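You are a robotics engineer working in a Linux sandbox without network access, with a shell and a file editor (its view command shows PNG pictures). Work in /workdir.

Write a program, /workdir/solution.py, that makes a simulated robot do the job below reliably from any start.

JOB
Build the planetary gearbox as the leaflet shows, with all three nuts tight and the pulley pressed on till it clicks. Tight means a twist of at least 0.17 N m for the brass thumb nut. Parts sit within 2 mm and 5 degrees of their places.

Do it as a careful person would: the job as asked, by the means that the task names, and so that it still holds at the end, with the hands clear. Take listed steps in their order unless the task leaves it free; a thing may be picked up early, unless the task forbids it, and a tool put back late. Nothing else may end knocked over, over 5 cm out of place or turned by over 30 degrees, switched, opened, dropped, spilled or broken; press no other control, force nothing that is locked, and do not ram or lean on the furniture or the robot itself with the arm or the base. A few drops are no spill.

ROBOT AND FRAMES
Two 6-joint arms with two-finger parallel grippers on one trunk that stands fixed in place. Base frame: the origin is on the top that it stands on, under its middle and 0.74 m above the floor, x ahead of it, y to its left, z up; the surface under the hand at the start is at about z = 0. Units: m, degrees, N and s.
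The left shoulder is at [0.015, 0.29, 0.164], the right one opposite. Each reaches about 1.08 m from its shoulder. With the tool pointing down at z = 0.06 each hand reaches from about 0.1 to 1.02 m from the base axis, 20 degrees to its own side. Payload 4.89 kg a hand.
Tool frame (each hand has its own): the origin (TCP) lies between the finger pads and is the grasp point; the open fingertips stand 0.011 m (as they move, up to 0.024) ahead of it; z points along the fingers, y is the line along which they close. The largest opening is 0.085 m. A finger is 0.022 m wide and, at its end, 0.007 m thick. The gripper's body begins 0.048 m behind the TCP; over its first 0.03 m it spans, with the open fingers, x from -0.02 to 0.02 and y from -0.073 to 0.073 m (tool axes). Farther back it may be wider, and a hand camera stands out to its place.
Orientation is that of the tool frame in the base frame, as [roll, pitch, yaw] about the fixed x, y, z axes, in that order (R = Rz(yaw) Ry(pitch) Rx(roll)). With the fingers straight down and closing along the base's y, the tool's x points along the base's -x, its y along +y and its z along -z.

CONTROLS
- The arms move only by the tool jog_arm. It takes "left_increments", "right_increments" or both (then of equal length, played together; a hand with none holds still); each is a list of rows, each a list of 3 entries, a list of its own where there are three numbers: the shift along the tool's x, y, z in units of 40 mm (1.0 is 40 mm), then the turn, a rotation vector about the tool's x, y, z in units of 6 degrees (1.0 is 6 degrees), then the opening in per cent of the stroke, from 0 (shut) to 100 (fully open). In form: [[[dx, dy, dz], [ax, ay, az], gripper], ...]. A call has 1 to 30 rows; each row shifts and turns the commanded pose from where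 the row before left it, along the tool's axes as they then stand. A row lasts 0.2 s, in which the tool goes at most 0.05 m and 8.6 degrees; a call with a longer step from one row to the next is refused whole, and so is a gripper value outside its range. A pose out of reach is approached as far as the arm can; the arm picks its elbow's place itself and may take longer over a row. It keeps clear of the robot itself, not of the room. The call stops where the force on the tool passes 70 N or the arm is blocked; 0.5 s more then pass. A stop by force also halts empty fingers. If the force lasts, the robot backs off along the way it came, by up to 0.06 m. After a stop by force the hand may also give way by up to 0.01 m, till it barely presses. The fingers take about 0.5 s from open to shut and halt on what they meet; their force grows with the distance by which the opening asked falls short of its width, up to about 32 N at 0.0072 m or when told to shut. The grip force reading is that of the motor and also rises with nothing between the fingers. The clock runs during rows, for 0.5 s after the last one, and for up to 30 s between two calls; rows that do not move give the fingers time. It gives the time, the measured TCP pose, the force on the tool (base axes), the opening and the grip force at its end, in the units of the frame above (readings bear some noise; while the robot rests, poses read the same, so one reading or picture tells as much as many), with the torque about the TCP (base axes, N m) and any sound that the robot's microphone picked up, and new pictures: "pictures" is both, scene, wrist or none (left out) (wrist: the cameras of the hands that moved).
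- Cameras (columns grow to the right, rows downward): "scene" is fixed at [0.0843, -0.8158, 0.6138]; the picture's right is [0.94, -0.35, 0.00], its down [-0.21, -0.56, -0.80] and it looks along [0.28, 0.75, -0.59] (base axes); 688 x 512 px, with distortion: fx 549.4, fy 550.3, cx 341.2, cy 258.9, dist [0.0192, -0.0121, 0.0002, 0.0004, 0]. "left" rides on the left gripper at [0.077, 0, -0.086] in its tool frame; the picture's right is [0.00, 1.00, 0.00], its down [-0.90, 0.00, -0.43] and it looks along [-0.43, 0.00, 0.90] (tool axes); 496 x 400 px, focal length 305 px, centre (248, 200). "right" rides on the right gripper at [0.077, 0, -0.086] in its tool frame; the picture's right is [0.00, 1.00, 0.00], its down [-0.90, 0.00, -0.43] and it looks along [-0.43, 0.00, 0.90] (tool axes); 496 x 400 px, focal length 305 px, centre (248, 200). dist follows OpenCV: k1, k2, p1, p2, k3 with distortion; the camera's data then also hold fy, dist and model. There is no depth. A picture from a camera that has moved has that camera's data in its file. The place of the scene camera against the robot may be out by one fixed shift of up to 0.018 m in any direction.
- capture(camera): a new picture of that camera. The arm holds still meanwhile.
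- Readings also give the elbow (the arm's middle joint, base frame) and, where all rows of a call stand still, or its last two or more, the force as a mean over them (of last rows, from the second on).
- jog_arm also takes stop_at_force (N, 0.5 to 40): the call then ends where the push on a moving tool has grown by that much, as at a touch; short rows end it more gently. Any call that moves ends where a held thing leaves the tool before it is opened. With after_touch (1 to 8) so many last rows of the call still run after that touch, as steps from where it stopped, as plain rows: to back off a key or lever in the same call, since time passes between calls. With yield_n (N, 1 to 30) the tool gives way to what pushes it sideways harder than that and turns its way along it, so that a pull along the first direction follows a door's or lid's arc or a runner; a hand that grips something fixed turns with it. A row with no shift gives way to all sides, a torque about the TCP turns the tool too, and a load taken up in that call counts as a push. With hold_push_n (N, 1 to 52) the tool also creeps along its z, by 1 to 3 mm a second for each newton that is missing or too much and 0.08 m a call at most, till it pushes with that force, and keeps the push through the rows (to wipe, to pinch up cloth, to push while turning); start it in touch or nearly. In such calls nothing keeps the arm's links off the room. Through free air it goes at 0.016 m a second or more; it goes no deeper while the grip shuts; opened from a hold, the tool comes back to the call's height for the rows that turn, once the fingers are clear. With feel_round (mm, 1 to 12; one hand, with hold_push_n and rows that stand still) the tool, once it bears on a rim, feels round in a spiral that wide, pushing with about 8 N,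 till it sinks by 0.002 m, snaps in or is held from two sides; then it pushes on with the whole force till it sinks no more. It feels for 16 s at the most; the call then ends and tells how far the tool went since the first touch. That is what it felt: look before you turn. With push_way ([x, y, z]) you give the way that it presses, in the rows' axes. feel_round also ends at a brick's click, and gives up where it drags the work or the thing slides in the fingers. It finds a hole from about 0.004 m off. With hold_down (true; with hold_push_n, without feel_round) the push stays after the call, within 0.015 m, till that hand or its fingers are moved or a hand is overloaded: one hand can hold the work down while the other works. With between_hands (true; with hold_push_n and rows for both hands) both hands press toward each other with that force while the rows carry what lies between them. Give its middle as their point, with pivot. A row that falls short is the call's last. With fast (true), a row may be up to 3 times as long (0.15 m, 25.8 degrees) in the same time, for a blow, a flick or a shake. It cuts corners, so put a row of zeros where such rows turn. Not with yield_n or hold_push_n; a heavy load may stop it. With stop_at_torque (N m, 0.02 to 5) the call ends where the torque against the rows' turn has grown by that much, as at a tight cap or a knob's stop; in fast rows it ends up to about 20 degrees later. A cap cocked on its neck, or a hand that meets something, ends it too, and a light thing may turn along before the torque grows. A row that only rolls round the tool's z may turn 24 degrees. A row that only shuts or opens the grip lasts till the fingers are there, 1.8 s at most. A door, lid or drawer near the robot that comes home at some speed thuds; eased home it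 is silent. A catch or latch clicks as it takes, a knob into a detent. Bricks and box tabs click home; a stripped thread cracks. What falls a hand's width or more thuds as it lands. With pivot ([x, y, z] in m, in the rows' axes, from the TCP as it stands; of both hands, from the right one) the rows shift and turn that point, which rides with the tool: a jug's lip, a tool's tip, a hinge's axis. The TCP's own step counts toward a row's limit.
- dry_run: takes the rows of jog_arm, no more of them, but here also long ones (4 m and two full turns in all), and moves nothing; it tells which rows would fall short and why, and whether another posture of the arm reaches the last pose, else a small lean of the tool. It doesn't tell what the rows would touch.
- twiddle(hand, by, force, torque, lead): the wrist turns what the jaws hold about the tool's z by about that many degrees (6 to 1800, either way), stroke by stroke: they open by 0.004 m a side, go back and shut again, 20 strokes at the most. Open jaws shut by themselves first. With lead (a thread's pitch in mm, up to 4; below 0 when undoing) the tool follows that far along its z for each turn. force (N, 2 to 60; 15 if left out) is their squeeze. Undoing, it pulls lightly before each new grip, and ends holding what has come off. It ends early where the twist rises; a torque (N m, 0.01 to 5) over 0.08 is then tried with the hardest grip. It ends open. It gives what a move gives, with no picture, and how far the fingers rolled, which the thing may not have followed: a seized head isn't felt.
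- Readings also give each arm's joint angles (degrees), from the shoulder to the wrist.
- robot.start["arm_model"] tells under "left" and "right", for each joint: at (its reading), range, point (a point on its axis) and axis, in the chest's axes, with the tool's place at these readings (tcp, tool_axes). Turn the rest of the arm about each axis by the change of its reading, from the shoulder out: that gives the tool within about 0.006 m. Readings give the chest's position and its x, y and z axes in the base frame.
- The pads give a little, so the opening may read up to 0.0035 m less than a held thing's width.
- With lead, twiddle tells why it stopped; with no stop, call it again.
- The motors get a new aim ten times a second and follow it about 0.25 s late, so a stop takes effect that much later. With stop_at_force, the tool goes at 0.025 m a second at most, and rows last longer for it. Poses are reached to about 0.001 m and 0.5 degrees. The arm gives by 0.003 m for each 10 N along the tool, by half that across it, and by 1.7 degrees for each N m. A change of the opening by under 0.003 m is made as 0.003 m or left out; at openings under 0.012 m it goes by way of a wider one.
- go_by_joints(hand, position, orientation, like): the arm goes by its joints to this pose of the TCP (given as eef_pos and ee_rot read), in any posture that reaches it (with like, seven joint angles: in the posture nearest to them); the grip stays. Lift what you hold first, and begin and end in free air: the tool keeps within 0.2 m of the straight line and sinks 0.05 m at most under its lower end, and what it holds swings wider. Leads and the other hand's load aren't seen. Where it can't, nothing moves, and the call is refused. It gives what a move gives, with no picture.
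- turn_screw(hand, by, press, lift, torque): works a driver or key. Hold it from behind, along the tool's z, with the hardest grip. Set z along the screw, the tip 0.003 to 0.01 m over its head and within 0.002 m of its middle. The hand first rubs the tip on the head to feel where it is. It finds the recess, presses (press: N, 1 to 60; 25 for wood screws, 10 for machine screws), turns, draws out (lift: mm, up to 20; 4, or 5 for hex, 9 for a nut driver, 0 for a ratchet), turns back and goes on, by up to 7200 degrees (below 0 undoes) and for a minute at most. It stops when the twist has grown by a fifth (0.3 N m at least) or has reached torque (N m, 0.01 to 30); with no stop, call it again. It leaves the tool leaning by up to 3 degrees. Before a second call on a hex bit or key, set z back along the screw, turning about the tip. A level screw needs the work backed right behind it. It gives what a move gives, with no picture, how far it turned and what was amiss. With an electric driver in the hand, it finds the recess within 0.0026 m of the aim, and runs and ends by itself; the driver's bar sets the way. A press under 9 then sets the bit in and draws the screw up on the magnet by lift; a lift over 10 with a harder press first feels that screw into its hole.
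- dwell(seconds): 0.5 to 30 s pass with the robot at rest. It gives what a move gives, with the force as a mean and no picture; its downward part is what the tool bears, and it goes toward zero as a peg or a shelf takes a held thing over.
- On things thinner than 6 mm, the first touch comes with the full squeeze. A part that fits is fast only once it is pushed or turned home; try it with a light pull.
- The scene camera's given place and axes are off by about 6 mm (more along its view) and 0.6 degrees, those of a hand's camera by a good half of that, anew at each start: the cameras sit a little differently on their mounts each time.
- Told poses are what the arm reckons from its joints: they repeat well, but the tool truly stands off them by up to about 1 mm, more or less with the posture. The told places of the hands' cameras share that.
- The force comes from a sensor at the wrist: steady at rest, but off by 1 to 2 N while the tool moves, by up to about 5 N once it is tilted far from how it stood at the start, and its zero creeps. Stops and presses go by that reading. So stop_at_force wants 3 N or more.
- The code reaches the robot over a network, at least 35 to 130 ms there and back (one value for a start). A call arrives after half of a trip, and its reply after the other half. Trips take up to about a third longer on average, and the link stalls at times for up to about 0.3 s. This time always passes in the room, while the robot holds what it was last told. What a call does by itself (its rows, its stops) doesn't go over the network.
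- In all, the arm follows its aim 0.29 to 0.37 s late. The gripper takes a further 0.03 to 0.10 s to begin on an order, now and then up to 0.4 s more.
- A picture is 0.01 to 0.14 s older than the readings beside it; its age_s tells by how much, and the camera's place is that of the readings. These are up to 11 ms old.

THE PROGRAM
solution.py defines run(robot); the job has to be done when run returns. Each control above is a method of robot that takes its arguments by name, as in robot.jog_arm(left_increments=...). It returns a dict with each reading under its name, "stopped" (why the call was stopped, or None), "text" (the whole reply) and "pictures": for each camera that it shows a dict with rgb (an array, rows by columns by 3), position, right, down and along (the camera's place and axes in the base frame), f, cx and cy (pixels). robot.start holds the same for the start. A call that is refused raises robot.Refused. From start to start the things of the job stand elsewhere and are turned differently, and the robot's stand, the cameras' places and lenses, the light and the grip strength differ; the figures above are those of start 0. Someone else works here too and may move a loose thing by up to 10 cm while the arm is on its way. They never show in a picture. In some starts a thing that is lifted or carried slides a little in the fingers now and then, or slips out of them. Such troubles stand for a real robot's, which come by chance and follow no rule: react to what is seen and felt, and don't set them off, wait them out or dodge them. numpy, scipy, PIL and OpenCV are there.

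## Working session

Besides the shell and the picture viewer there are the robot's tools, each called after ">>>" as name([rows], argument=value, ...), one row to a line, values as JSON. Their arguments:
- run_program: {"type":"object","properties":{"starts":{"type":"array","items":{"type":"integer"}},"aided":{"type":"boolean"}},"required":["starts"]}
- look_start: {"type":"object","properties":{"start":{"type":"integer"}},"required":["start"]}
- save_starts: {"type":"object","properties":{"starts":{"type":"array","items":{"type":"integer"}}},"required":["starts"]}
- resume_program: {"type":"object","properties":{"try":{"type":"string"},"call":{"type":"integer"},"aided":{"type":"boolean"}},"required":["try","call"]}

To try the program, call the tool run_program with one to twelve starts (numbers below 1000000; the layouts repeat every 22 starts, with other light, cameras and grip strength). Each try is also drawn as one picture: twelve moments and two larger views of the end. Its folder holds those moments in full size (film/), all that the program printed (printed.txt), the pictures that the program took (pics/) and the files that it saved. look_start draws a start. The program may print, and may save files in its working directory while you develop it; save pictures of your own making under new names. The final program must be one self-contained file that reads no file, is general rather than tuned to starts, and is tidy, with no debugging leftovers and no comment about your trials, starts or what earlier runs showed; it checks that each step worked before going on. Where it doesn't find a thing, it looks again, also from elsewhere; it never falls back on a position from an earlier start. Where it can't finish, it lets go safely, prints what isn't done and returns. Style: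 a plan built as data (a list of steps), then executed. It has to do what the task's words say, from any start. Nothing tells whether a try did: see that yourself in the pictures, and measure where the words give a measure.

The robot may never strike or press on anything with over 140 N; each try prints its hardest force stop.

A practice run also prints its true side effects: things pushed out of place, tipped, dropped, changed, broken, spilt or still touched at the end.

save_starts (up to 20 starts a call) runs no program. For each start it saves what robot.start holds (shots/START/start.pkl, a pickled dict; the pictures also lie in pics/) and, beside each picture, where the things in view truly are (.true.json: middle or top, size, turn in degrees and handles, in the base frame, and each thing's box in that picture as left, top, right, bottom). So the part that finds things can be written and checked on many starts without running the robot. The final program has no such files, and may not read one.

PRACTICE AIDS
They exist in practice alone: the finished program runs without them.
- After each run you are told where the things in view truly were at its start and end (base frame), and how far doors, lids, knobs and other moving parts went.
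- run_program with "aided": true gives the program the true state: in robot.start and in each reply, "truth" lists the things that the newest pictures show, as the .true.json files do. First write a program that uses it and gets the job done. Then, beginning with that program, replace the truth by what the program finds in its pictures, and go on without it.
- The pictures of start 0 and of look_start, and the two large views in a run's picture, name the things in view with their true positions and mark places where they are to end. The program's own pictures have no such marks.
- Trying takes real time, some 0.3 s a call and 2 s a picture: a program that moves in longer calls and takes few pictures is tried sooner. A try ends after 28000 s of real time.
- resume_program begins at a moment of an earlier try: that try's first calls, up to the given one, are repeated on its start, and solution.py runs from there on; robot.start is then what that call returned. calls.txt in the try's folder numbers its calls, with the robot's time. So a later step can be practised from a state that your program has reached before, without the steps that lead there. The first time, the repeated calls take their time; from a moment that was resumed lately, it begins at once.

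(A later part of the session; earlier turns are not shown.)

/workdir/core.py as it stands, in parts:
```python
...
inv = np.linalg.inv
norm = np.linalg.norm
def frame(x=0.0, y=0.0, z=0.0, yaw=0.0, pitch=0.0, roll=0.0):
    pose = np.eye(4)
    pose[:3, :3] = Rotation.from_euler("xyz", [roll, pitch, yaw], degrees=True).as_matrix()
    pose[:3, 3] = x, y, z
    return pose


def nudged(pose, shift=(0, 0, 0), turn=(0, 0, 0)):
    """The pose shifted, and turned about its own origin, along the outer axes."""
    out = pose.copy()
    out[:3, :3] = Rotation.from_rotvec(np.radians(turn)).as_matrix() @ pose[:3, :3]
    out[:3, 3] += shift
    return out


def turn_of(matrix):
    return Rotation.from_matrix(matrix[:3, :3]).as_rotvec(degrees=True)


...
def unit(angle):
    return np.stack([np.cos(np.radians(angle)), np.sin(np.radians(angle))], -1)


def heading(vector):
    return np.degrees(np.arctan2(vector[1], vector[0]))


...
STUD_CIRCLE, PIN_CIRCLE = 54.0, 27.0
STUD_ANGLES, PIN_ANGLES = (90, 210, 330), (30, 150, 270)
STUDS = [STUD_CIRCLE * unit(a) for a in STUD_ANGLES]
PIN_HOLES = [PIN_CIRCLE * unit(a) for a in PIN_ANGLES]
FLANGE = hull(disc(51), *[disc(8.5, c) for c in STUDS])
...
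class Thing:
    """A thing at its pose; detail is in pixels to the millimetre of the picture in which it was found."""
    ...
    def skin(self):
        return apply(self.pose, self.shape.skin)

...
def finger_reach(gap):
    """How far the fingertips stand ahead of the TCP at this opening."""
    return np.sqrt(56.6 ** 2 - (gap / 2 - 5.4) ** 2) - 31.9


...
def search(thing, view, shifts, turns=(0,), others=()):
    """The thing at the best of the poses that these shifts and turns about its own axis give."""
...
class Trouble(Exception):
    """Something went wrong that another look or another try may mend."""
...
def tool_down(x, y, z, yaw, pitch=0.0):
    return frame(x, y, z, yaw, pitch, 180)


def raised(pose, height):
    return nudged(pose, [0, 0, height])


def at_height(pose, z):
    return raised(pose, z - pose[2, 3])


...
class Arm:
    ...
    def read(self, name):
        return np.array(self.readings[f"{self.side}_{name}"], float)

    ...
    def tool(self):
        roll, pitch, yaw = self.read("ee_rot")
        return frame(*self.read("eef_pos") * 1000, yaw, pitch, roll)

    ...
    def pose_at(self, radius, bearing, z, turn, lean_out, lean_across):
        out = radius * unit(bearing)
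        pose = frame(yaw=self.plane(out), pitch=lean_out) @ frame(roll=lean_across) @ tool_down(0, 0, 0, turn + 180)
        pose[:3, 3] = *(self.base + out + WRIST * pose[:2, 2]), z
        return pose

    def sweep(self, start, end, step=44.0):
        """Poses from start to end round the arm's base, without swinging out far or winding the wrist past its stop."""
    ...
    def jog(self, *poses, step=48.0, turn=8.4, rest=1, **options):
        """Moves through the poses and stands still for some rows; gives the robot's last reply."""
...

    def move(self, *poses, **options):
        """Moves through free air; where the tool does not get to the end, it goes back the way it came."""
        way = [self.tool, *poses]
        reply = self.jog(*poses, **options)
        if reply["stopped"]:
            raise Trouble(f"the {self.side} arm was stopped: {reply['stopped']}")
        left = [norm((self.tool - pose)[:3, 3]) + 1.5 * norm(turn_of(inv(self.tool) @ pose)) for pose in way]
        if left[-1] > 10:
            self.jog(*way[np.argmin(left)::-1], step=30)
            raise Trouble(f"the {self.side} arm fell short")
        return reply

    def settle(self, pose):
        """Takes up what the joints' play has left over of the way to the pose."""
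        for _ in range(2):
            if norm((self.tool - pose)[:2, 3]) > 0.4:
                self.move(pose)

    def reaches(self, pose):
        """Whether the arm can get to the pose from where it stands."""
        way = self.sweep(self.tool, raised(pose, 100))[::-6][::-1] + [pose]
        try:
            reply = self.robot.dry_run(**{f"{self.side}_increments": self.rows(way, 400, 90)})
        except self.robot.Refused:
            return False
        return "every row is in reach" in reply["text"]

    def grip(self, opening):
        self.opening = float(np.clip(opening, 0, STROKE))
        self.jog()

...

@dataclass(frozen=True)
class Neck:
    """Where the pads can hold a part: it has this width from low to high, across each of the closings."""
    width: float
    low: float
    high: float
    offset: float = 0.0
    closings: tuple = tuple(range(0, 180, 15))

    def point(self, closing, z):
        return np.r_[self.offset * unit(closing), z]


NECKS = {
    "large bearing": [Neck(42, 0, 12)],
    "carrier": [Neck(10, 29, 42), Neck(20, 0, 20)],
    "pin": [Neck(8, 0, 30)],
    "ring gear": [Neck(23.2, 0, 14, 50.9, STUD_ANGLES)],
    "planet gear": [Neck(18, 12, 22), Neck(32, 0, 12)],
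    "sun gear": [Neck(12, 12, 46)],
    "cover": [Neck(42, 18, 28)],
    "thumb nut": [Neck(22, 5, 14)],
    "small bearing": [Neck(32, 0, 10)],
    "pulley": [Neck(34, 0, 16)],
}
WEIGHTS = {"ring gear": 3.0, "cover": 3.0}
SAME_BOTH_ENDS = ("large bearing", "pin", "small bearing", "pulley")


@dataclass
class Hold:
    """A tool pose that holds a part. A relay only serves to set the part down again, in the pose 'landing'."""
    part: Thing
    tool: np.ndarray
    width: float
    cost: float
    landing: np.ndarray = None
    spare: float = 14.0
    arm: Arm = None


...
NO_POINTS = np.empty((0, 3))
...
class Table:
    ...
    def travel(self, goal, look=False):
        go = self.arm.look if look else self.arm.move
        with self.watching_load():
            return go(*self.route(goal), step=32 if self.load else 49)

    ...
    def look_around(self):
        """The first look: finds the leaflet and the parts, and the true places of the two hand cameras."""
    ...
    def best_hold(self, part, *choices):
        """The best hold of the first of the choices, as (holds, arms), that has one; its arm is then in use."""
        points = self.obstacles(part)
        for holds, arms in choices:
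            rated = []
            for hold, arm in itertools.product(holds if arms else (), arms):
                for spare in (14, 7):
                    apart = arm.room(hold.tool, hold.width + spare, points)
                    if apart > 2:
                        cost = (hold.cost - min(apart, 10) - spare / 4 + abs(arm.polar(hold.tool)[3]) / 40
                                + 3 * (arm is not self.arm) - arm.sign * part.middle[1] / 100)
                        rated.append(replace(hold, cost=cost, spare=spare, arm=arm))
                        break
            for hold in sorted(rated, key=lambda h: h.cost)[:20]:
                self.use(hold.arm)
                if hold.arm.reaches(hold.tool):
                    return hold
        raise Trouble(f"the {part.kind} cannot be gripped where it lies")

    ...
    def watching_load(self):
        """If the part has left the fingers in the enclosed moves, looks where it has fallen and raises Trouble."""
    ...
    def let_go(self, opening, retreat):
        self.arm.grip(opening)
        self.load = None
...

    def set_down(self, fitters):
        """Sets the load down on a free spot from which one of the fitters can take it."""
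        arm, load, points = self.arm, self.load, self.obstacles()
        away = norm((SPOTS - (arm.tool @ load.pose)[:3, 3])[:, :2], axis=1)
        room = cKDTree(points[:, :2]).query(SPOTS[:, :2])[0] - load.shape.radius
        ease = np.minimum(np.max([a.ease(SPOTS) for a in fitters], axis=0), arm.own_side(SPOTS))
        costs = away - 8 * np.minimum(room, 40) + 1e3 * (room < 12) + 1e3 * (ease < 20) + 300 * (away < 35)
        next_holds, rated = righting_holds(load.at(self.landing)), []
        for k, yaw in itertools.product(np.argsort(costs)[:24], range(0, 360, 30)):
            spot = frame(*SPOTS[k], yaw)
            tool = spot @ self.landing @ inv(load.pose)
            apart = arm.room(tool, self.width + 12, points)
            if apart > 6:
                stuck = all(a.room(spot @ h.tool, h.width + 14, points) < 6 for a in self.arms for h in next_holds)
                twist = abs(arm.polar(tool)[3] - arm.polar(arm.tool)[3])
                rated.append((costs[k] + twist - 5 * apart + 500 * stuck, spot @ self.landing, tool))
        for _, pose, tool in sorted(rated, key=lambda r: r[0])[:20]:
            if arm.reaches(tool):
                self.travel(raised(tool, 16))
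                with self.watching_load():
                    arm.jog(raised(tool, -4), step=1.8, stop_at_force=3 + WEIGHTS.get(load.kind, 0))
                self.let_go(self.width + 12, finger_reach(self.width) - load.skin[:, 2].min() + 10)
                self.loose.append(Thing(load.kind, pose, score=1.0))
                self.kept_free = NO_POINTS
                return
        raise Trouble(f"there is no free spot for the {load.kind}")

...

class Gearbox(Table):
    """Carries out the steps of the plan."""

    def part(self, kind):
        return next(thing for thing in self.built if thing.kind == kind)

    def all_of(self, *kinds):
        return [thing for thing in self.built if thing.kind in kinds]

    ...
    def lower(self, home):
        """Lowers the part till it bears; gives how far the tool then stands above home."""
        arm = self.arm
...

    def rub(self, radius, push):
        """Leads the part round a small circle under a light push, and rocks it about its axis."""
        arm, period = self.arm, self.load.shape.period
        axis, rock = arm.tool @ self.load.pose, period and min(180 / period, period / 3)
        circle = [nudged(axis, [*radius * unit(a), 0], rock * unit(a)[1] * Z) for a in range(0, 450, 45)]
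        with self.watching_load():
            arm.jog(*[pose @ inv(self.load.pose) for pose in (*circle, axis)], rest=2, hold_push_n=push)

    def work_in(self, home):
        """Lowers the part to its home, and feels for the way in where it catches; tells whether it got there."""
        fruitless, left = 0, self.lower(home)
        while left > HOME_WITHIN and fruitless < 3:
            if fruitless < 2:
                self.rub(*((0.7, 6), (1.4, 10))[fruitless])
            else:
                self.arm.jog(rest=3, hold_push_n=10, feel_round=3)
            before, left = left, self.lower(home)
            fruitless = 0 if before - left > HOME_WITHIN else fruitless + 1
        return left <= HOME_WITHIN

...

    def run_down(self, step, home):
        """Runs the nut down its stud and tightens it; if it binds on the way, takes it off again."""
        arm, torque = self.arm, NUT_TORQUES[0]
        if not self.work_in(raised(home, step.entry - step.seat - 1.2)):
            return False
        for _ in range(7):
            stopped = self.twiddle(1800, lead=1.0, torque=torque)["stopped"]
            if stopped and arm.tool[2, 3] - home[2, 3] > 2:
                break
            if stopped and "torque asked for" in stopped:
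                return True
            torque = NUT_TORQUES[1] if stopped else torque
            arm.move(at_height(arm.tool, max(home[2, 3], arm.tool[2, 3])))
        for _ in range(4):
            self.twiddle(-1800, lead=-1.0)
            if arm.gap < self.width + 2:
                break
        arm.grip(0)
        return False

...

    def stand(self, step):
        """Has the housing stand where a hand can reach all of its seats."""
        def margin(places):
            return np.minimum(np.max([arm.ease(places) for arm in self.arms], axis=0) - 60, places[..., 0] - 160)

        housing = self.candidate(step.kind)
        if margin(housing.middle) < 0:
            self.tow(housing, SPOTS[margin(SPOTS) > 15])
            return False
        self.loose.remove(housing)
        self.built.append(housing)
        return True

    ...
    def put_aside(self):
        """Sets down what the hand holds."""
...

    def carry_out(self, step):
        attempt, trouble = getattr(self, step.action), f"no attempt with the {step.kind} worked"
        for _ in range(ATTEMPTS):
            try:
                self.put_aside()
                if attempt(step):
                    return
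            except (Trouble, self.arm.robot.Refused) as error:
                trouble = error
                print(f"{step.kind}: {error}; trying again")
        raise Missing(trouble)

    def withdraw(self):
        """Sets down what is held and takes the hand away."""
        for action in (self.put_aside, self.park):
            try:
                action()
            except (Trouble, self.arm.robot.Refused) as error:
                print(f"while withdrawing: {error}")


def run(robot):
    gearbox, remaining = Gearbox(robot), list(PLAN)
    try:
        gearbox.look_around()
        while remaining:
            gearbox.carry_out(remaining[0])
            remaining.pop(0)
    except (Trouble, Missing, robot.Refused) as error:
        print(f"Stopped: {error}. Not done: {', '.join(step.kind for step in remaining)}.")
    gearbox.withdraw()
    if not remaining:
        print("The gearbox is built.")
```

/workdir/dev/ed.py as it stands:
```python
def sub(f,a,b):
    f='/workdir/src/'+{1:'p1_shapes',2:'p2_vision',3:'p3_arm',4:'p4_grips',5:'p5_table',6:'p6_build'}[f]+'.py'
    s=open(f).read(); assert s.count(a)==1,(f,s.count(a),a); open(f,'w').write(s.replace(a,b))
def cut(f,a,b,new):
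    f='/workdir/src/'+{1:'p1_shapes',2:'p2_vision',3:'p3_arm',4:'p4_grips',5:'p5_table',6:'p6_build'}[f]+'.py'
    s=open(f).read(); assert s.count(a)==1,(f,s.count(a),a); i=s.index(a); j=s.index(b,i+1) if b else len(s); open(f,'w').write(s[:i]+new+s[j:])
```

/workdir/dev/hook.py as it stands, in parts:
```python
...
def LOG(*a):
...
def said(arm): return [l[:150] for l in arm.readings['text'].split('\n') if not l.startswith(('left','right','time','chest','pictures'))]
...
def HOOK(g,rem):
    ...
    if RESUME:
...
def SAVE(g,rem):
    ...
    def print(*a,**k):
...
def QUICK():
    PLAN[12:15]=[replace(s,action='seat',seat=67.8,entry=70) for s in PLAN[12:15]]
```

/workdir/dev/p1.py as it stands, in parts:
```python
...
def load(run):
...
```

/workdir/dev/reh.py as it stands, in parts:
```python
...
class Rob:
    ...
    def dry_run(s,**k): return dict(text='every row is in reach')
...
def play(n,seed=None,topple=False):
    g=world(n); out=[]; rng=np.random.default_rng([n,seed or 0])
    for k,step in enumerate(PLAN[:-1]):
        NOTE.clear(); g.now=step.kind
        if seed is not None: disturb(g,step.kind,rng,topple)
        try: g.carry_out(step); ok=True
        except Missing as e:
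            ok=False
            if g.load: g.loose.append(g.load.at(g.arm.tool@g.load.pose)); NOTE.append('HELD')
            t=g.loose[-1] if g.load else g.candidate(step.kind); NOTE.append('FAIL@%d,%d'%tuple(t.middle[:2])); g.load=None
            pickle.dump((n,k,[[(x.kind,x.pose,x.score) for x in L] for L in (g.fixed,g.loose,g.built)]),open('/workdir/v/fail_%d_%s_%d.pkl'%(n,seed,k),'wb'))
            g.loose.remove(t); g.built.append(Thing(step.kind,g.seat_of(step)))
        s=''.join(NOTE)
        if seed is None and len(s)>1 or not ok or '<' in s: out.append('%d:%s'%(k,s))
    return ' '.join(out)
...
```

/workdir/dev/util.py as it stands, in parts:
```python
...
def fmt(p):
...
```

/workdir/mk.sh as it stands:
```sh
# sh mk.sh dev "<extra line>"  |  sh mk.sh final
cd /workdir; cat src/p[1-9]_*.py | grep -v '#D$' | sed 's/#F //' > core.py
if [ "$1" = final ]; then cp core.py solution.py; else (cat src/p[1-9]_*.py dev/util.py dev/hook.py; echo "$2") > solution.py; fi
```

>>> resume_program(try="022_start232", call=52, aided=true)

```text
start 232: the program ran to its end; ended at 186 s after 2 calls; force stops 0; side effects: gb low bearing is still touched; picture: runs/024_start232/film.png
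truly, at the start (base frame, m): gearbox housing middle [0.241, 0.016, 0.034], turned -178.0 degrees; large bearing middle [0.22, 0.33, 0.006], turned 10.0 degrees; planet carrier middle [0.227, 0.328, 0.021], turned 74.0 degrees; planet pin middle [0.496, 0.278, 0.015], turned 164.0 degrees; planet gear middle [0.359, 0.062, 0.011], turned 24.0 degrees; planet pin middle [0.197, 0.123, 0.015], turned 110.0 degrees; planet gear middle [0.194, -0.091, 0.011], turned -73.0 degrees; planet pin middle [0.45, 0.276, 0.015], turned 46.0 degrees; planet gear middle [0.208, 0.179, 0.011], turned -40.0 degrees; ring gear middle [0.358, -0.17, 0.007], turned 26.0 degrees; sun gear middle [0.121, -0.067, 0.03], turned 139.0 degrees; gearbox cover middle [0.341, -0.353, 0.014], turned -87.0 degrees; small bearing middle [0.214, -0.335, 0.005], turned -96.0 degrees; brass thumb nut middle [0.226, -0.222, 0.007], turned -169.0 degrees; brass thumb nut middle [0.432, -0.325, 0.007], turned -98.0 degrees; brass thumb nut middle [0.431, 0.023, 0.007], turned -33.0 degrees
truly, at the end (base frame, m): gearbox housing middle [0.241, 0.016, 0.034], turned -178.0 degrees; large bearing middle [0.22, 0.33, 0.014], turned 10.0 degrees; planet carrier middle [0.397, 0.357, 0.021], turned 74.0 degrees; planet pin middle [0.496, 0.278, 0.015], turned 164.0 degrees; planet pin middle [0.197, 0.123, 0.015], turned 110.0 degrees; planet pin middle [0.45, 0.276, 0.015], turned 46.0 degrees; planet gear middle [0.208, 0.179, 0.011], turned -40.0 degrees; belt pulley middle [0.203, -0.161, 0.008], turned -156.0 degrees; shaft rest middle [0.31, 0.22, 0.011], turned -90.0 degrees
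50 57.90 | r0.1 p-25.0 y-166.7) [269. -14.  58.  -1.  25.   0.]
(239.10 324.57 57.90 | r0.1 p-24.9 y-167.5) [288. -15.  58.   1.  25.  -1.]
(256.62 317.76 73.90 | r0.1 p-24.8 y-168.0) [307. -15.  74.   3.  25.  -1.]
(274.02 310.18 81.90 | r0.1 p-24.8 y-168.3) [326. -16.  82.   4.  25.  -2.]
(291.28 301.89 81.90 | r0.0 p-24.7 y-168.4) [345. -16.  82.   6.  25.  -3.]
(308.37 292.97 81.90 | r0.0 p-24.7 y-168.4) [363. -17.  82.   7.  25.  -3.]
(325.27 283.46 81.90 | r0.0 p-24.7 y-168.2) [382. -18.  82.   9.  24.  -4.]
(341.98 273.41 73.90 | r0.0 p-24.8 y-168.0) [401. -18.  74.  11.  24.  -5.]
(358.48 262.83 65.90 | r0.0 p-24.8 y-167.6) [420. -19.  66.  12.  24.  -6.]
(374.77 251.77 57.90 | r0.0 p-24.9 y-167.2) [439. -19.  58.  14.  24.  -6.]
(390.84 240.24 57.90 | r0.0 p-25.0 y-166.7) [458. -20.  58.  16.  24.  -7.]
(390.84 240.24 41.90 | r0.0 p-25.0 y-166.7) [458. -20.  42.  16.  24.  -7.]
13 [[ 0.34 -0.   -0.73 -0.   -0.    0.  ]
 [-0.36 -0.25 -0.17 -0.06 -0.02  0.12]
 [-0.19 -0.26 -0.53 -0.04 -0.01  0.08]
 [-0.27 -0.28 -0.34 -0.02 -0.01  0.04]
 [-0.35 -0.29 -0.16 -0.01 -0.01  0.02]
 [-0.34 -0.3  -0.16  0.   -0.   -0.  ]
 [-0.33 -0.32 -0.15  0.01  0.   -0.02]
 [-0.41 -0.33  0.03  0.02  0.01 -0.04]
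 [-0.4  -0.34  0.04  0.02  0.01 -0.05]
 [-0.39 -0.36  0.04  0.03  0.01 -0.06]
 [-0.3  -0.37 -0.14  0.03  0.02 -0.07]
 [-0.17 -0.    0.36  0.    0.   -0.  ]
 [ 0.    0.    0.    0.    0.    0.  ]]
left hand would fall short: row 1 (row 1: the arm would meet the robot's body; short by 0.024 m and 0.0 degrees; another posture of the arm reaches the last pose)
None time_s: 185.7
left_eef_pos: [0.2213, 0.3306, 0.0337]
left_ee_rot: [-179.9, -25.0, -166.6]
left_wrist_force: [0.2, 0.4, -0.8]
left_wrist_torque: [-0.05, 0.06, 0.01]
left_grip_width: 0.042
left_grasp_force: 37.1
left_joint angles: [-15.9, -19.6, 0.0, 153.0, 108.3, 90.9, -2.2]
left_elbow: [-0.0749, 0.3739, 0.564]
left hand out of reach, approached as far as the arm can: row 1 (row 1: the arm would meet the robot's body; short by 0.024 m and 0.0 degrees)
right_eef_pos: [0.4505, -0.6005, 0.2989]
right_ee_rot: [179.8, -0.2, 140.0]
right_wrist_force: [-0.3, 0.8, 0.7]
right_wrist_torque: [-0.09, -0.04, 0.03]
right_grip_width: 0.0852
right_grasp_force: 0.0
right_joint angles: [-43.1, -10.9, 0.0, 106.8, 95.6, 89.8, -3.1]
right_elbow: [0.006, -0.36, 0.5809]
left joints allow a turn about the tool's z of: [170.0, 0.0]
chest position: [-0.0001, 0.0, 0.1638]
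chest axes: [[1.0, 0.0, 0.0], [0.0, 1.0, 0.0], [0.0, 0.0, 1.0]]
```

```bash
cd /workdir && cat > solution.py <<'E'
exec(open('/workdir/core.py').read().split('def run(robot)')[0])
import pickle,re
exec(open('/workdir/dev/util.py').read())
def run(robot):
    g=Gearbox(robot); out=[]
    Zs=[160,130,110,90,75,60,45,35,26]
    for a in g.arms:
        g.arm=a; a.opening=42
        a.move(*a.sweep(a.tool,a.pose_at(420,-20*a.sign,300,0,0,0)))
        for bearing in (-15,):
          for lean in (0,25,35,45,60):
            for rad in (255,270,290,320,350,380):
                if rad-242*np.sin(np.radians(lean))<110 or rad-242*np.sin(np.radians(lean))>290: continue
                line=[]
                for turn in (-135,-90,-45,0,45,90,135):
                    P=[a.pose_at(420,bearing*a.sign,220,turn/2,lean/2,0),a.pose_at(420,bearing*a.sign,200,turn,lean,0)]+[a.pose_at(rad,bearing*a.sign,z,turn,lean,0) for z in Zs]
                    st=[a.tool]+P; mv=[inv(p)@q for p,q in zip(st,st[1:])]
                    rows=[[(m[:3,3]/40).tolist(),(turn_of(m)/6).tolist(),50] for m in mv]
                    t=robot.dry_run(**{a.side+'_increments':rows})['text']
                    out.append((a.side,bearing,lean,rad,turn,t))
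        a.move(*a.sweep(a.tool,tool_down(450,a.sign*600,300,180+a.sign*40)))
    pickle.dump(out,open('dry.pkl','wb'))
E
```

```text
(no output)
```

>>> run_program(starts=[232], aided=true)

```text
start 232: the program ran to its end; ended at 40 s after 312 calls; force stops 0; side effects: none; picture: runs/025_start232/film.png
truly, at the start (base frame, m): gearbox housing middle [0.241, 0.016, 0.034], turned -178.0 degrees; large bearing middle [0.22, 0.33, 0.006], turned 10.0 degrees; planet carrier middle [0.227, 0.328, 0.021], turned 74.0 degrees; planet pin middle [0.496, 0.278, 0.015], turned 164.0 degrees; planet gear middle [0.359, 0.062, 0.011], turned 24.0 degrees; planet pin middle [0.197, 0.123, 0.015], turned 110.0 degrees; planet gear middle [0.194, -0.091, 0.011], turned -73.0 degrees; planet pin middle [0.45, 0.276, 0.015], turned 46.0 degrees; planet gear middle [0.208, 0.179, 0.011], turned -40.0 degrees; ring gear middle [0.358, -0.17, 0.007], turned 26.0 degrees; sun gear middle [0.121, -0.067, 0.03], turned 139.0 degrees; gearbox cover middle [0.341, -0.353, 0.014], turned -87.0 degrees; small bearing middle [0.214, -0.335, 0.005], turned -96.0 degrees; brass thumb nut middle [0.226, -0.222, 0.007], turned -169.0 degrees; brass thumb nut middle [0.432, -0.325, 0.007], turned -98.0 degrees; brass thumb nut middle [0.431, 0.023, 0.007], turned -33.0 degrees
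truly, at the end (base frame, m): large bearing middle [0.22, 0.33, 0.006], turned 10.0 degrees; planet carrier middle [0.227, 0.328, 0.021], turned 74.0 degrees; planet pin middle [0.496, 0.278, 0.015], turned 164.0 degrees; planet gear middle [0.359, 0.062, 0.011], turned 24.0 degrees; planet pin middle [0.45, 0.276, 0.015], turned 46.0 degrees; ring gear middle [0.358, -0.17, 0.007], turned 26.0 degrees; sun gear middle [0.121, -0.067, 0.03], turned 139.0 degrees; gearbox cover middle [0.341, -0.353, 0.014], turned -87.0 degrees; brass thumb nut middle [0.432, -0.325, 0.007], turned -98.0 degrees; brass thumb nut middle [0.431, 0.023, 0.007], turned -33.0 degrees
```

```bash
cd /workdir && python3 - <<'E'
import pickle,re,collections
O=pickle.load(open('runs/025_start232/dry.pkl','rb'))
print(collections.Counter(re.sub(r'[-\d.,]+','',o[5])[:130] for o in O).most_common(8))
print([o[5] for o in O if 'short' in o[5]][:3])
Zs=[220,200,160,130,110,90,75,60,45,35,26]
D=collections.defaultdict(list)
for s,b,l,r,t,x in O:
    m=re.search(r'short: rows? ([^(]*)\(',x)
    D[s,l,r].append('%d:%s'%(t,m.group(1).strip() if m else '-'))
for k,v in D.items(): print(k,'d=%d'%(k[2]-242*__import__('math').sin(k[1]/57.3)),' | '.join(v))
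E
```

```text
[('every row is in reach', 210), ("right hand would fall short: row          (row : the arm would meet the robot's body; short by  m and  degrees; another posture of", 29), ("left hand would fall short: row          (row : the arm would meet the robot's body; short by  m and  degrees; another posture of ", 26), ("left hand would fall short: row         (row : the arm would meet the robot's body; short by  m and  degrees; another posture of t", 10), ("right hand would fall short: row  (row : the arm would meet the robot's body; short by  m and  degrees; another posture of the arm", 6), ("right hand would fall short: row         (row : the arm would meet the robot's body; short by  m and  degrees; another posture of ", 6), ("left hand would fall short: row          (row : the arm would meet the robot's body; short by  m and  degrees; no clear posture re", 5), ("right hand would fall short: row          (row : the arm would meet the robot's body; short by  m and  degrees; no clear posture r", 4)]
["left hand would fall short: row 3, 4 (row 3: the arm would meet the robot's body; short by 0.005 m and 0.0 degrees; another posture of the arm reaches the last pose)", "left hand would fall short: row 3, 4, 5, 6, 7, 8, 9, 10, 11 (row 3: the arm would meet the robot's body; short by 0.01 m and 1.0 degrees; another posture of the arm reaches the last pose)", "left hand would fall short: row 3, 4, 5, 6 (row 3: the arm would meet the robot's body; short by 0.008 m and 1.0 degrees; another posture of the arm reaches the last pose)"]
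('left', 0, 255) d=255 -135:- | -90:- | -45:- | 0:- | 45:- | 90:- | 135:-
('left', 0, 270) d=270 -135:- | -90:- | -45:- | 0:- | 45:- | 90:- | 135:-
('left', 0, 290) d=290 -135:- | -90:- | -45:- | 0:- | 45:- | 90:- | 135:-
('left', 25, 255) d=152 -135:3, 4 | -90:3, 4, 5, 6, 7, 8, 9, 10, 11 | -45:3, 4, 5, 6 | 0:6, 7, 8, 9, 10, 11 | 45:3, 4 | 90:3, 4, 5, 6, 7, 8, 9, 10, 11 | 135:3, 4, 5
('left', 25, 270) d=167 -135:- | -90:- | -45:- | 0:- | 45:- | 90:- | 135:-
('left', 25, 290) d=187 -135:- | -90:- | -45:- | 0:- | 45:- | 90:- | 135:-
('left', 25, 320) d=217 -135:- | -90:- | -45:- | 0:- | 45:- | 90:- | 135:-
('left', 25, 350) d=247 -135:- | -90:- | -45:- | 0:- | 45:- | 90:- | 135:-
('left', 25, 380) d=277 -135:- | -90:- | -45:- | 0:- | 45:- | 90:- | 135:-
('left', 35, 255) d=116 -135:3, 4, 5, 6, 7, 8, 9, 10, 11 | -90:3, 4, 5, 6, 7, 8, 9, 10, 11 | -45:3, 4, 5, 6, 7, 8, 9, 10, 11 | 0:3, 4, 5, 6, 7, 8, 9, 10, 11 | 45:3, 4, 5, 6, 7, 8, 9, 10, 11 | 90:3, 4, 5, 6, 7, 8, 9, 10, 11 | 135:3, 4, 5, 6, 7, 8, 9, 10, 11
('left', 35, 270) d=131 -135:3, 4, 5, 6, 7, 8, 9, 10, 11 | -90:3, 4, 5, 6, 7, 8, 9, 10, 11 | -45:3, 4, 5, 6, 7, 8, 9, 10, 11 | 0:3, 4, 5, 7, 8, 9, 10, 11 | 45:3, 4, 5, 6, 7, 8, 9, 10, 11 | 90:3, 4, 5, 6, 7, 8, 9, 10, 11 | 135:3, 4, 5, 6, 7, 8, 9, 10, 11
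('left', 35, 290) d=151 -135:- | -90:3, 4, 5, 6, 7, 8, 9, 10, 11 | -45:3, 4, 5 | 0:- | 45:- | 90:3, 4, 5, 6, 7, 8, 9, 10, 11 | 135:3, 4, 5
('left', 35, 320) d=181 -135:- | -90:- | -45:- | 0:- | 45:- | 90:- | 135:-
('left', 35, 350) d=211 -135:- | -90:- | -45:- | 0:- | 45:- | 90:- | 135:-
('left', 35, 380) d=241 -135:- | -90:- | -45:- | 0:- | 45:- | 90:- | 135:-
('left', 45, 290) d=118 -135:3, 4, 5, 6, 7, 8, 9, 10, 11 | -90:3, 4, 5, 6, 7, 8, 9, 10, 11 | -45:3, 4, 5, 6, 7, 8, 9, 10, 11 | 0:3, 4, 5, 6, 7, 8, 9, 10, 11 | 45:3, 4, 5, 6, 7, 8, 9, 10, 11 | 90:3, 4, 5, 6, 7, 8, 9, 10, 11 | 135:3, 4, 5, 6, 7, 8, 9, 10, 11
('left', 45, 320) d=148 -135:- | -90:4, 5, 6, 7, 8, 9, 10, 11 | -45:4, 5, 6, 7, 8, 9, 10, 11 | 0:- | 45:- | 90:4, 5, 6, 7, 8, 9, 10, 11 | 135:4, 5, 6, 7, 8, 9, 10, 11
('left', 45, 350) d=178 -135:- | -90:- | -45:- | 0:- | 45:- | 90:- | 135:-
('left', 45, 380) d=208 -135:- | -90:- | -45:- | 0:- | 45:- | 90:- | 135:-
('left', 60, 320) d=110 -135:3, 4, 5, 6, 7, 8, 9, 10, 11 | -90:3, 4, 5, 6, 7, 8, 9, 10, 11 | -45:3, 4, 5, 6, 7, 8, 9, 10, 11 | 0:3, 4, 5, 6, 7, 8, 9, 10, 11 | 45:3, 4, 5, 6, 7, 8, 9, 10, 11 | 90:3, 4, 5, 6, 7, 8, 9, 10, 11 | 135:3, 4, 5, 6, 7, 8, 9, 10, 11
('left', 60, 350) d=140 -135:4, 5, 6, 7, 8, 9, 10, 11 | -90:4, 5, 6, 7, 8, 9, 10, 11 | -45:4, 5, 6, 7, 8, 9, 10, 11 | 0:- | 45:4, 5, 6, 7, 8, 9, 10, 11 | 90:4, 5, 6, 7, 8, 9, 10, 11 | 135:4, 5, 6, 7, 8, 9, 10, 11
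('left', 60, 380) d=170 -135:- | -90:- | -45:- | 0:- | 45:- | 90:- | 135:-
('right', 0, 255) d=255 -135:- | -90:- | -45:- | 0:- | 45:- | 90:- | 135:-
('right', 0, 270) d=270 -135:- | -90:- | -45:- | 0:- | 45:- | 90:- | 135:-
('right', 0, 290) d=290 -135:- | -90:- | -45:- | 0:- | 45:- | 90:- | 135:-
('right', 25, 255) d=152 -135:3, 4, 5, 6, 7, 8, 9, 10, 11 | -90:3, 4, 5, 6, 7, 8, 9, 10, 11 | -45:3 | 0:6, 7, 8, 9, 10, 11 | 45:3, 4, 5, 6, 7, 8, 9, 10, 11 | 90:3, 4, 5, 6, 7, 8, 9, 10, 11 | 135:3
('right', 25, 270) d=167 -135:- | -90:- | -45:- | 0:- | 45:- | 90:- | 135:-
('right', 25, 290) d=187 -135:- | -90:- | -45:- | 0:- | 45:- | 90:- | 135:-
('right', 25, 320) d=217 -135:- | -90:- | -45:- | 0:- | 45:- | 90:- | 135:-
('right', 25, 350) d=247 -135:- | -90:- | -45:- | 0:- | 45:- | 90:- | 135:-
('right', 25, 380) d=277 -135:- | -90:- | -45:- | 0:- | 45:- | 90:- | 135:-
('right', 35, 255) d=116 -135:3, 4, 5, 6, 7, 8, 9, 10, 11 | -90:3, 4, 5, 6, 7, 8, 9, 10, 11 | -45:3, 4, 5, 6, 7, 8, 9, 10, 11 | 0:3, 4, 5, 6, 7, 8, 9, 10, 11 | 45:3, 4, 5, 6, 7, 8, 9, 10, 11 | 90:3, 4, 5, 6, 7, 8, 9, 10, 11 | 135:3, 4, 5, 6, 7, 8, 9, 10, 11
('right', 35, 270) d=131 -135:3, 4, 5, 6, 7, 8, 9, 10, 11 | -90:3, 4, 5, 6, 7, 8, 9, 10, 11 | -45:3, 4, 5, 6, 7, 8, 9, 10, 11 | 0:3, 4, 5, 7, 8, 9, 10, 11 | 45:3, 4, 5, 6, 7, 8, 9, 10, 11 | 90:3, 4, 5, 6, 7, 8, 9, 10, 11 | 135:3, 4, 5, 6, 7, 8, 9, 10, 11
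('right', 35, 290) d=151 -135:3 | -90:3, 4, 5, 6, 7, 8, 9, 10, 11 | -45:- | 0:- | 45:3 | 90:3, 4, 5, 6, 7, 8, 9, 10, 11 | 135:-
('right', 35, 320) d=181 -135:- | -90:- | -45:- | 0:- | 45:- | 90:- | 135:-
('right', 35, 350) d=211 -135:- | -90:- | -45:- | 0:- | 45:- | 90:- | 135:-
('right', 35, 380) d=241 -135:- | -90:- | -45:- | 0:- | 45:- | 90:- | 135:-
('right', 45, 290) d=118 -135:3, 4, 5, 6, 7, 8, 9, 10, 11 | -90:3, 4, 5, 6, 7, 8, 9, 10, 11 | -45:3, 4, 5, 6, 7, 8, 9, 10, 11 | 0:3, 4, 5, 6, 7, 8, 9, 10, 11 | 45:3, 4, 5, 6, 7, 8, 9, 10, 11 | 90:3, 4, 5, 6, 7, 8, 9, 10, 11 | 135:3, 4, 5, 6, 7, 8, 9, 10, 11
('right', 45, 320) d=148 -135:4 | -90:4, 5, 6 | -45:- | 0:- | 45:4 | 90:4, 5, 6 | 135:-
('right', 45, 350) d=178 -135:- | -90:- | -45:- | 0:- | 45:- | 90:- | 135:-
('right', 45, 380) d=208 -135:- | -90:- | -45:- | 0:- | 45:- | 90:- | 135:-
('right', 60, 320) d=110 -135:3, 4, 5, 6, 7, 8, 9, 10, 11 | -90:3, 4, 5, 6, 7, 8, 9, 10, 11 | -45:3, 4, 5, 6, 7, 8, 9, 10, 11 | 0:3, 4, 5, 6, 7, 8, 9, 10, 11 | 45:3, 4, 5, 6, 7, 8, 9, 10, 11 | 90:3, 4, 5, 6, 7, 8, 9, 10, 11 | 135:3, 4, 5, 6, 7, 8, 9, 10, 11
('right', 60, 350) d=140 -135:4, 5, 6, 7, 8, 9, 10, 11 | -90:4, 5, 6, 7, 8, 9, 10, 11 | -45:4, 5, 6, 7, 8, 9, 10, 11 | 0:- | 45:4, 5, 6, 7, 8, 9, 10, 11 | 90:4, 5, 6, 7, 8, 9, 10, 11 | 135:4, 5, 6, 7, 8, 9, 10, 11
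('right', 60, 380) d=170 -135:- | -90:- | -45:- | 0:- | 45:- | 90:- | 135:-
```

```bash
cd /workdir && cat > dev/ins.py <<'E'
import glob,re,sys,collections
D=collections.defaultdict(list)
for pat in sys.argv[1:]:
  for f in sorted(glob.glob('/workdir/runs/%s/log.txt'%pat)):
    kind=None; seq=[]
    for l in open(f):
        l=re.sub(r'^\[[^]]*\] ','',l)
        if l.startswith('====='):
            if seq: D[kind].append((f.split('/')[-2],seq))
            kind=l.split(None,2)[2].strip(); seq=[]
        elif l.startswith('lowered'): seq.append('%.1f'%-float(l.split()[3]))
        elif l.startswith('rubbed'): seq.append({'0.7':'r','1.4':'R','0.5':'p'}[l.split()[1]])
        elif l.startswith('felt'): seq.append('F')
    if seq: D[kind].append((f.split('/')[-2],seq))
for k,v in D.items():
    c=collections.Counter(''.join(x for x in s if x in 'rRpF') or '-' for _,s in v)
    print(k,len(v),c.most_common())
    if k!='large bearing':
        for r,s in v:
            if 'F' in s or 'R' in s: print('     ',r,' '.join(s))
E
python3 dev/ins.py '01[6-9]*' '02*'
```

```text
large bearing 28 [('-', 10), ('rRF', 7), ('r', 6), ('rR', 3), ('rrRF', 2)]
carrier 25 [('-', 21), ('r', 2), ('rp', 1), ('rrrrrR', 1)]
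      022_start254 19.1 r 14.3 r 12.3 r 9.8 r 2.6 r 2.5 R -2.4
pin 71 [('-', 63), ('r', 8)]
ring gear 22 [('-', 12), ('r', 8), ('rr', 1), ('p', 1)]
planet gear 64 [('-', 58), ('r', 6)]
sun gear 20 [('-', 13), ('r', 7)]
cover 20 [('-', 14), ('rr', 3), ('r', 2), ('rrr', 1)]
thumb nut 60 [('-', 60)]
small bearing 19 [('-', 11), ('r', 7), ('rrR', 1)]
      020_start0 8.9 r 4.0 r 3.8 R -0.1
pulley 19 [('-', 16), ('r', 3)]
```

```bash
cd /workdir/dev && python3 - <<'E'
from ed import *
# arm: margin and back-off
cut(3,'    def move(self','    def settle','''    def move(self, *poses, **options):
        """Moves through free air; where the tool does not get to the end, it goes back the way it came and draws
        back a little farther."""
        way = [self.tool, *poses]
        reply = self.jog(*poses, **options)
        if reply["stopped"]:
            raise Trouble(f"the {self.side} arm was stopped: {reply['stopped']}")
        left = [norm((self.tool - pose)[:3, 3]) + 1.5 * norm(turn_of(inv(self.tool) @ pose)) for pose in way]
        if left[-1] > 10:
            LOG("short", fmt(self.tool), fmt(way[-1]), self.read("joint angles"), [l for l in reply["text"].split("\\n") if "row" in l])  #D
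            self.jog(*way[np.argmin(left)::-1], way[0] @ frame(z=-20), step=30)
            raise Trouble(f"the {self.side} arm fell short")
        return reply

''')
cut(3,'    def reaches(self','    def grip','''    def reaches(self, pose):
        """Whether the arm can get to the pose from where it stands, and straight up from it, with some to spare."""
        tight = nudged(pose, [*4 * unit(heading(self.base - pose[:2, 3])), 0])
        way = self.sweep(self.tool, raised(pose, 100))[::-6][::-1] + [raised(tight, z) for z in (70, 45, 20, 0)]
        try:
            reply = self.robot.dry_run(**{f"{self.side}_increments": self.rows(way, 400, 90)})
        except self.robot.Refused:
            return False
        return "every row is in reach" in reply["text"]

''')
sub(5,"key=lambda h: h.cost)[:20]:","key=lambda h: h.cost)[:50]:")
# lay down
cut(5,'''                self.travel(raised(tool, 16))
''','''        raise Trouble(f"there is no free spot''','''                self.travel(raised(tool, 16))
                self.lay_down(tool[2, 3] - 4)
                LOG("set down", load.kind, fmt(pose))  #D
                self.loose.append(Thing(load.kind, pose, score=1.0))
                self.kept_free = NO_POINTS
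                return
''')
sub(5,'''    def set_down(self, fitters):''','''    def lay_down(self, height):
        """Lowers the load till it bears or the tool is down at this height, and lets go of it."""
        arm, load = self.arm, self.load
        with self.watching_load():
            arm.jog(at_height(arm.tool, height), step=1.8, stop_at_force=3 + WEIGHTS.get(load.kind, 0))
        self.let_go(self.width + 12, finger_reach(self.width) - load.skin[:, 2].min() + 10)

    def set_down(self, fitters):''')
# plan
cut(6,'@dataclass(frozen=True)\nclass Step','class Gearbox','''@dataclass(frozen=True)
class Step:
    """One thing to do with one part. Heights are above the housing's foot: seat is that of the part's foot when it
    is home, entry that at which it can first meet the gearbox. The fingertips hold the part tip above its foot.
    The remedies are tried in turn where it catches on its way in."""
    action: str
    kind: str
    tip: float = 0.0
    seat: float = 0.0
    entry: float = 0.0
    place: tuple = (0.0, 0.0)
    rides_on: str = "housing"
    remedies: tuple = ("rub", "hard rub", "feel")

    def __str__(self):
        return f"{self.action} the {self.kind}"


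PLAN = [
    Step("explore", "table"),
    Step("stand", "housing"),
    Step("seat", "large bearing", tip=6.8, seat=8, entry=14, remedies=("rub", "feel", "hard rub")),
    Step("seat", "carrier", tip=30.5, seat=1, entry=20),
    *[Step("seat", "pin", tip=14, seat=24, entry=30, place=hole, rides_on="carrier") for hole in PIN_HOLES],
    Step("seat", "ring gear", tip=3, seat=30, entry=69),
    *[Step("seat", "planet gear", tip=14.5, seat=30, entry=54, place=pin, rides_on="carrier") for pin in PIN_HOLES],
    Step("seat", "sun gear", tip=27, seat=30, entry=43),
    Step("seat", "cover", tip=19.5, seat=44, entry=89),
    *[Step("screw", "thumb nut", tip=5.5, seat=62, entry=69, place=stud) for stud in STUDS],
    Step("seat", "small bearing", tip=6, seat=66, entry=89),
    Step("seat", "pulley", tip=2, seat=78, entry=89),
    Step("press", "pulley"),
]
ATTEMPTS = 12
HOME_WITHIN = 1.5
RUBS = {"rub": (0.7, 6), "hard rub": (1.4, 10), "last push": (0.5, 12)}
NUT_TORQUES = (0.24, 0.2)
PRESS_FORCES = (20, 32, 45)


''')
sub(1,"STUDS = [STUD_CIRCLE * unit(a) for a in STUD_ANGLES]","STUDS = [tuple(STUD_CIRCLE * unit(a)) for a in STUD_ANGLES]")
sub(1,"PIN_HOLES = [PIN_CIRCLE * unit(a) for a in PIN_ANGLES]","PIN_HOLES = [tuple(PIN_CIRCLE * unit(a)) for a in PIN_ANGLES]")
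sub(6,'''        axis, rock = arm.tool @ self.load.pose, period and min(180 / period, period / 3)
''','''        axis, rock = arm.tool @ self.load.pose, min(180 / period, period / 3) if period else 0
''')
cut(6,'    def work_in(self','    def run_down','''    def work_in(self, step, home):
        """Lowers the part to its home, and feels for the way in where it catches; tells whether it got there."""
        fruitless, left = 0, self.lower(home)
        while left > HOME_WITHIN and fruitless < len(step.remedies):
            if step.remedies[fruitless] in RUBS:
                self.rub(*RUBS[step.remedies[fruitless]])
            else:
                self.arm.jog(rest=3, hold_push_n=10, feel_round=3)
                LOG("felt", fmt(inv(home) @ self.arm.tool), said(self.arm))  #D
            before, left = left, self.lower(home)
            fruitless = 0 if before - left > HOME_WITHIN else fruitless + 1
        return left <= HOME_WITHIN

    def push_home(self, step, home):
        """Works the part in, with a last firm push if it stops just short."""
        if not self.work_in(step, home):
            return False
        if self.arm.tool[2, 3] - home[2, 3] > HOME_WITHIN / 2:
            self.rub(*RUBS["last push"])
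            self.lower(home)
        return True

''')
sub(6,"if not self.work_in(raised(home,","if not self.work_in(step, raised(home,")
sub(6,'''    def stand(self, step):''','''    def explore(self, step):
        self.look_around()
        return True

    def stand(self, step):''')
cut(6,'    def carry_out(self',None,'''    def carry_out(self, step):
        """Makes attempts at a step till it is done."""
        attempt = getattr(self, step.action)
        for _ in range(ATTEMPTS):
            try:
                self.put_aside()
                if attempt(step):
                    return
            except (Trouble, self.arm.robot.Refused) as error:
                print(f"While trying to {step}: {error}.")
        raise Impasse(f"no attempt to {step} worked")

    def withdraw(self):
        """Sets down what is held, right below if need be, and takes the hand away."""
        for action in (self.put_aside, lambda: self.load and self.lay_down(10), self.park):
            try:
                action()
            except (Trouble, self.arm.robot.Refused) as error:
                print(f"While withdrawing: {error}.")


def run(robot):
    gearbox, remaining = Gearbox(robot), list(PLAN)
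    gearbox, remaining = HOOK(gearbox, remaining)  #D
    try:
        while remaining:
            SAVE(gearbox, remaining)  #D
            gearbox.carry_out(remaining[0])
            remaining.pop(0)
        print("The gearbox is built.")
    except Impasse as error:
        print(f"Stopped: {error}. Not done: {', '.join(map(str, remaining))}.")
    finally:
        gearbox.withdraw()
''')
E
cd .. && sed -i 's/\bMissing\b/Impasse/g' src/*.py dev/hook.py dev/reh.py && sed -i 's/PLAN\[12:15\]/PLAN[13:16]/g' dev/hook.py && sed -i 's/for k,step in enumerate(PLAN\[:-1\]):/for k,step in enumerate(PLAN[1:-1]):/' dev/reh.py && sh mk.sh final && awk 'length>120{print FILENAME": "FNR": "length}' core.py && python3 -m pyflakes core.py; python3 -m flake8 --version; python3 -m pylint --version
```

```text
core.py: 367: 121
core.py: 369: 123
core.py: 389: 123
core.py: 592: 128
core.py: 929: 125
core.py: 962: 121
core.py: 1077: 128
core.py: 1283: 137
core.py: 1382: 122
core.py: 1440: 122
core.py: 1455: 122
core.py: 1547: 134
python3.13: No module named pyflakes
python3.13: No module named flake8
python3.13: No module named pylint
```

```bash
cd /workdir && awk 'length>120{print FNR": "$0}' core.py
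```

```text
367:             red, blue, light = np.moveaxis(colour - cv2.resize(around[..., :3] / around[..., 3:], mat.shape[::-1]), 2, 0)
369:             shares = [ramp(np.minimum(warm - 0.08, -0.03 - blue), 0, 0.12), ramp(-warm, 0.12, 0.25), ramp(red, 0.28, 0.42)]
389:             prisms = [p for p in prisms[::-1] if p.role == "body"] + [p for p in prisms if p.role != "body" and p.low == 0]
592:     left = free & (view.looks[..., 0] < 0.6) & (WORK_AREA[0] < x) & (x < WORK_AREA[1]) & (WORK_AREA[2] < y) & (y < WORK_AREA[3])
929:     corners = np.array(list(itertools.product((-12, 0, 12), np.array([-4, 4]) + np.array([-0.5, 0.5]) * neck.width, (1.5,))))
962:                     if length >= 3 and min(lowest(t, finger_blocks(neck.width + 12) + HAND_BLOCKS) for t in tools) > 0.3:
1077:         self.loose = [replace(thing, score=thing.score / 2, detail=0) if thing.kind in kinds else thing for thing in self.loose]
1283:                 tree.query(thing.skin[:, :2])[0] < np.minimum(norm(thing.skin[:, :2] - here, axis=1) - 1, part.shape.radius + 12)).any()]
1382:             moved = fit([t.at(best @ t.pose) for t in marks], [view], (0.5, 0.5, 0, 0, 0, 3), others + rotor[len(marks):])
1440:             other, = fit([max((slid(swing, 3) for swing in range(-45, 46, 3)), key=score)], [view], (1, 1, 1, 2, 2, spin))
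1455:         stations = [over @ frame(*-min(60 + radius, 82) * unit(a)) for a in ((0,) if radius > 30 else range(-75, 76, 25))]
1547:         stations = [tool_down(*middle, height, yaw) @ frame(-25) for yaw in (yaw_of(arm.tool), *inward + np.array([0, 50, -50, 110]))]
```

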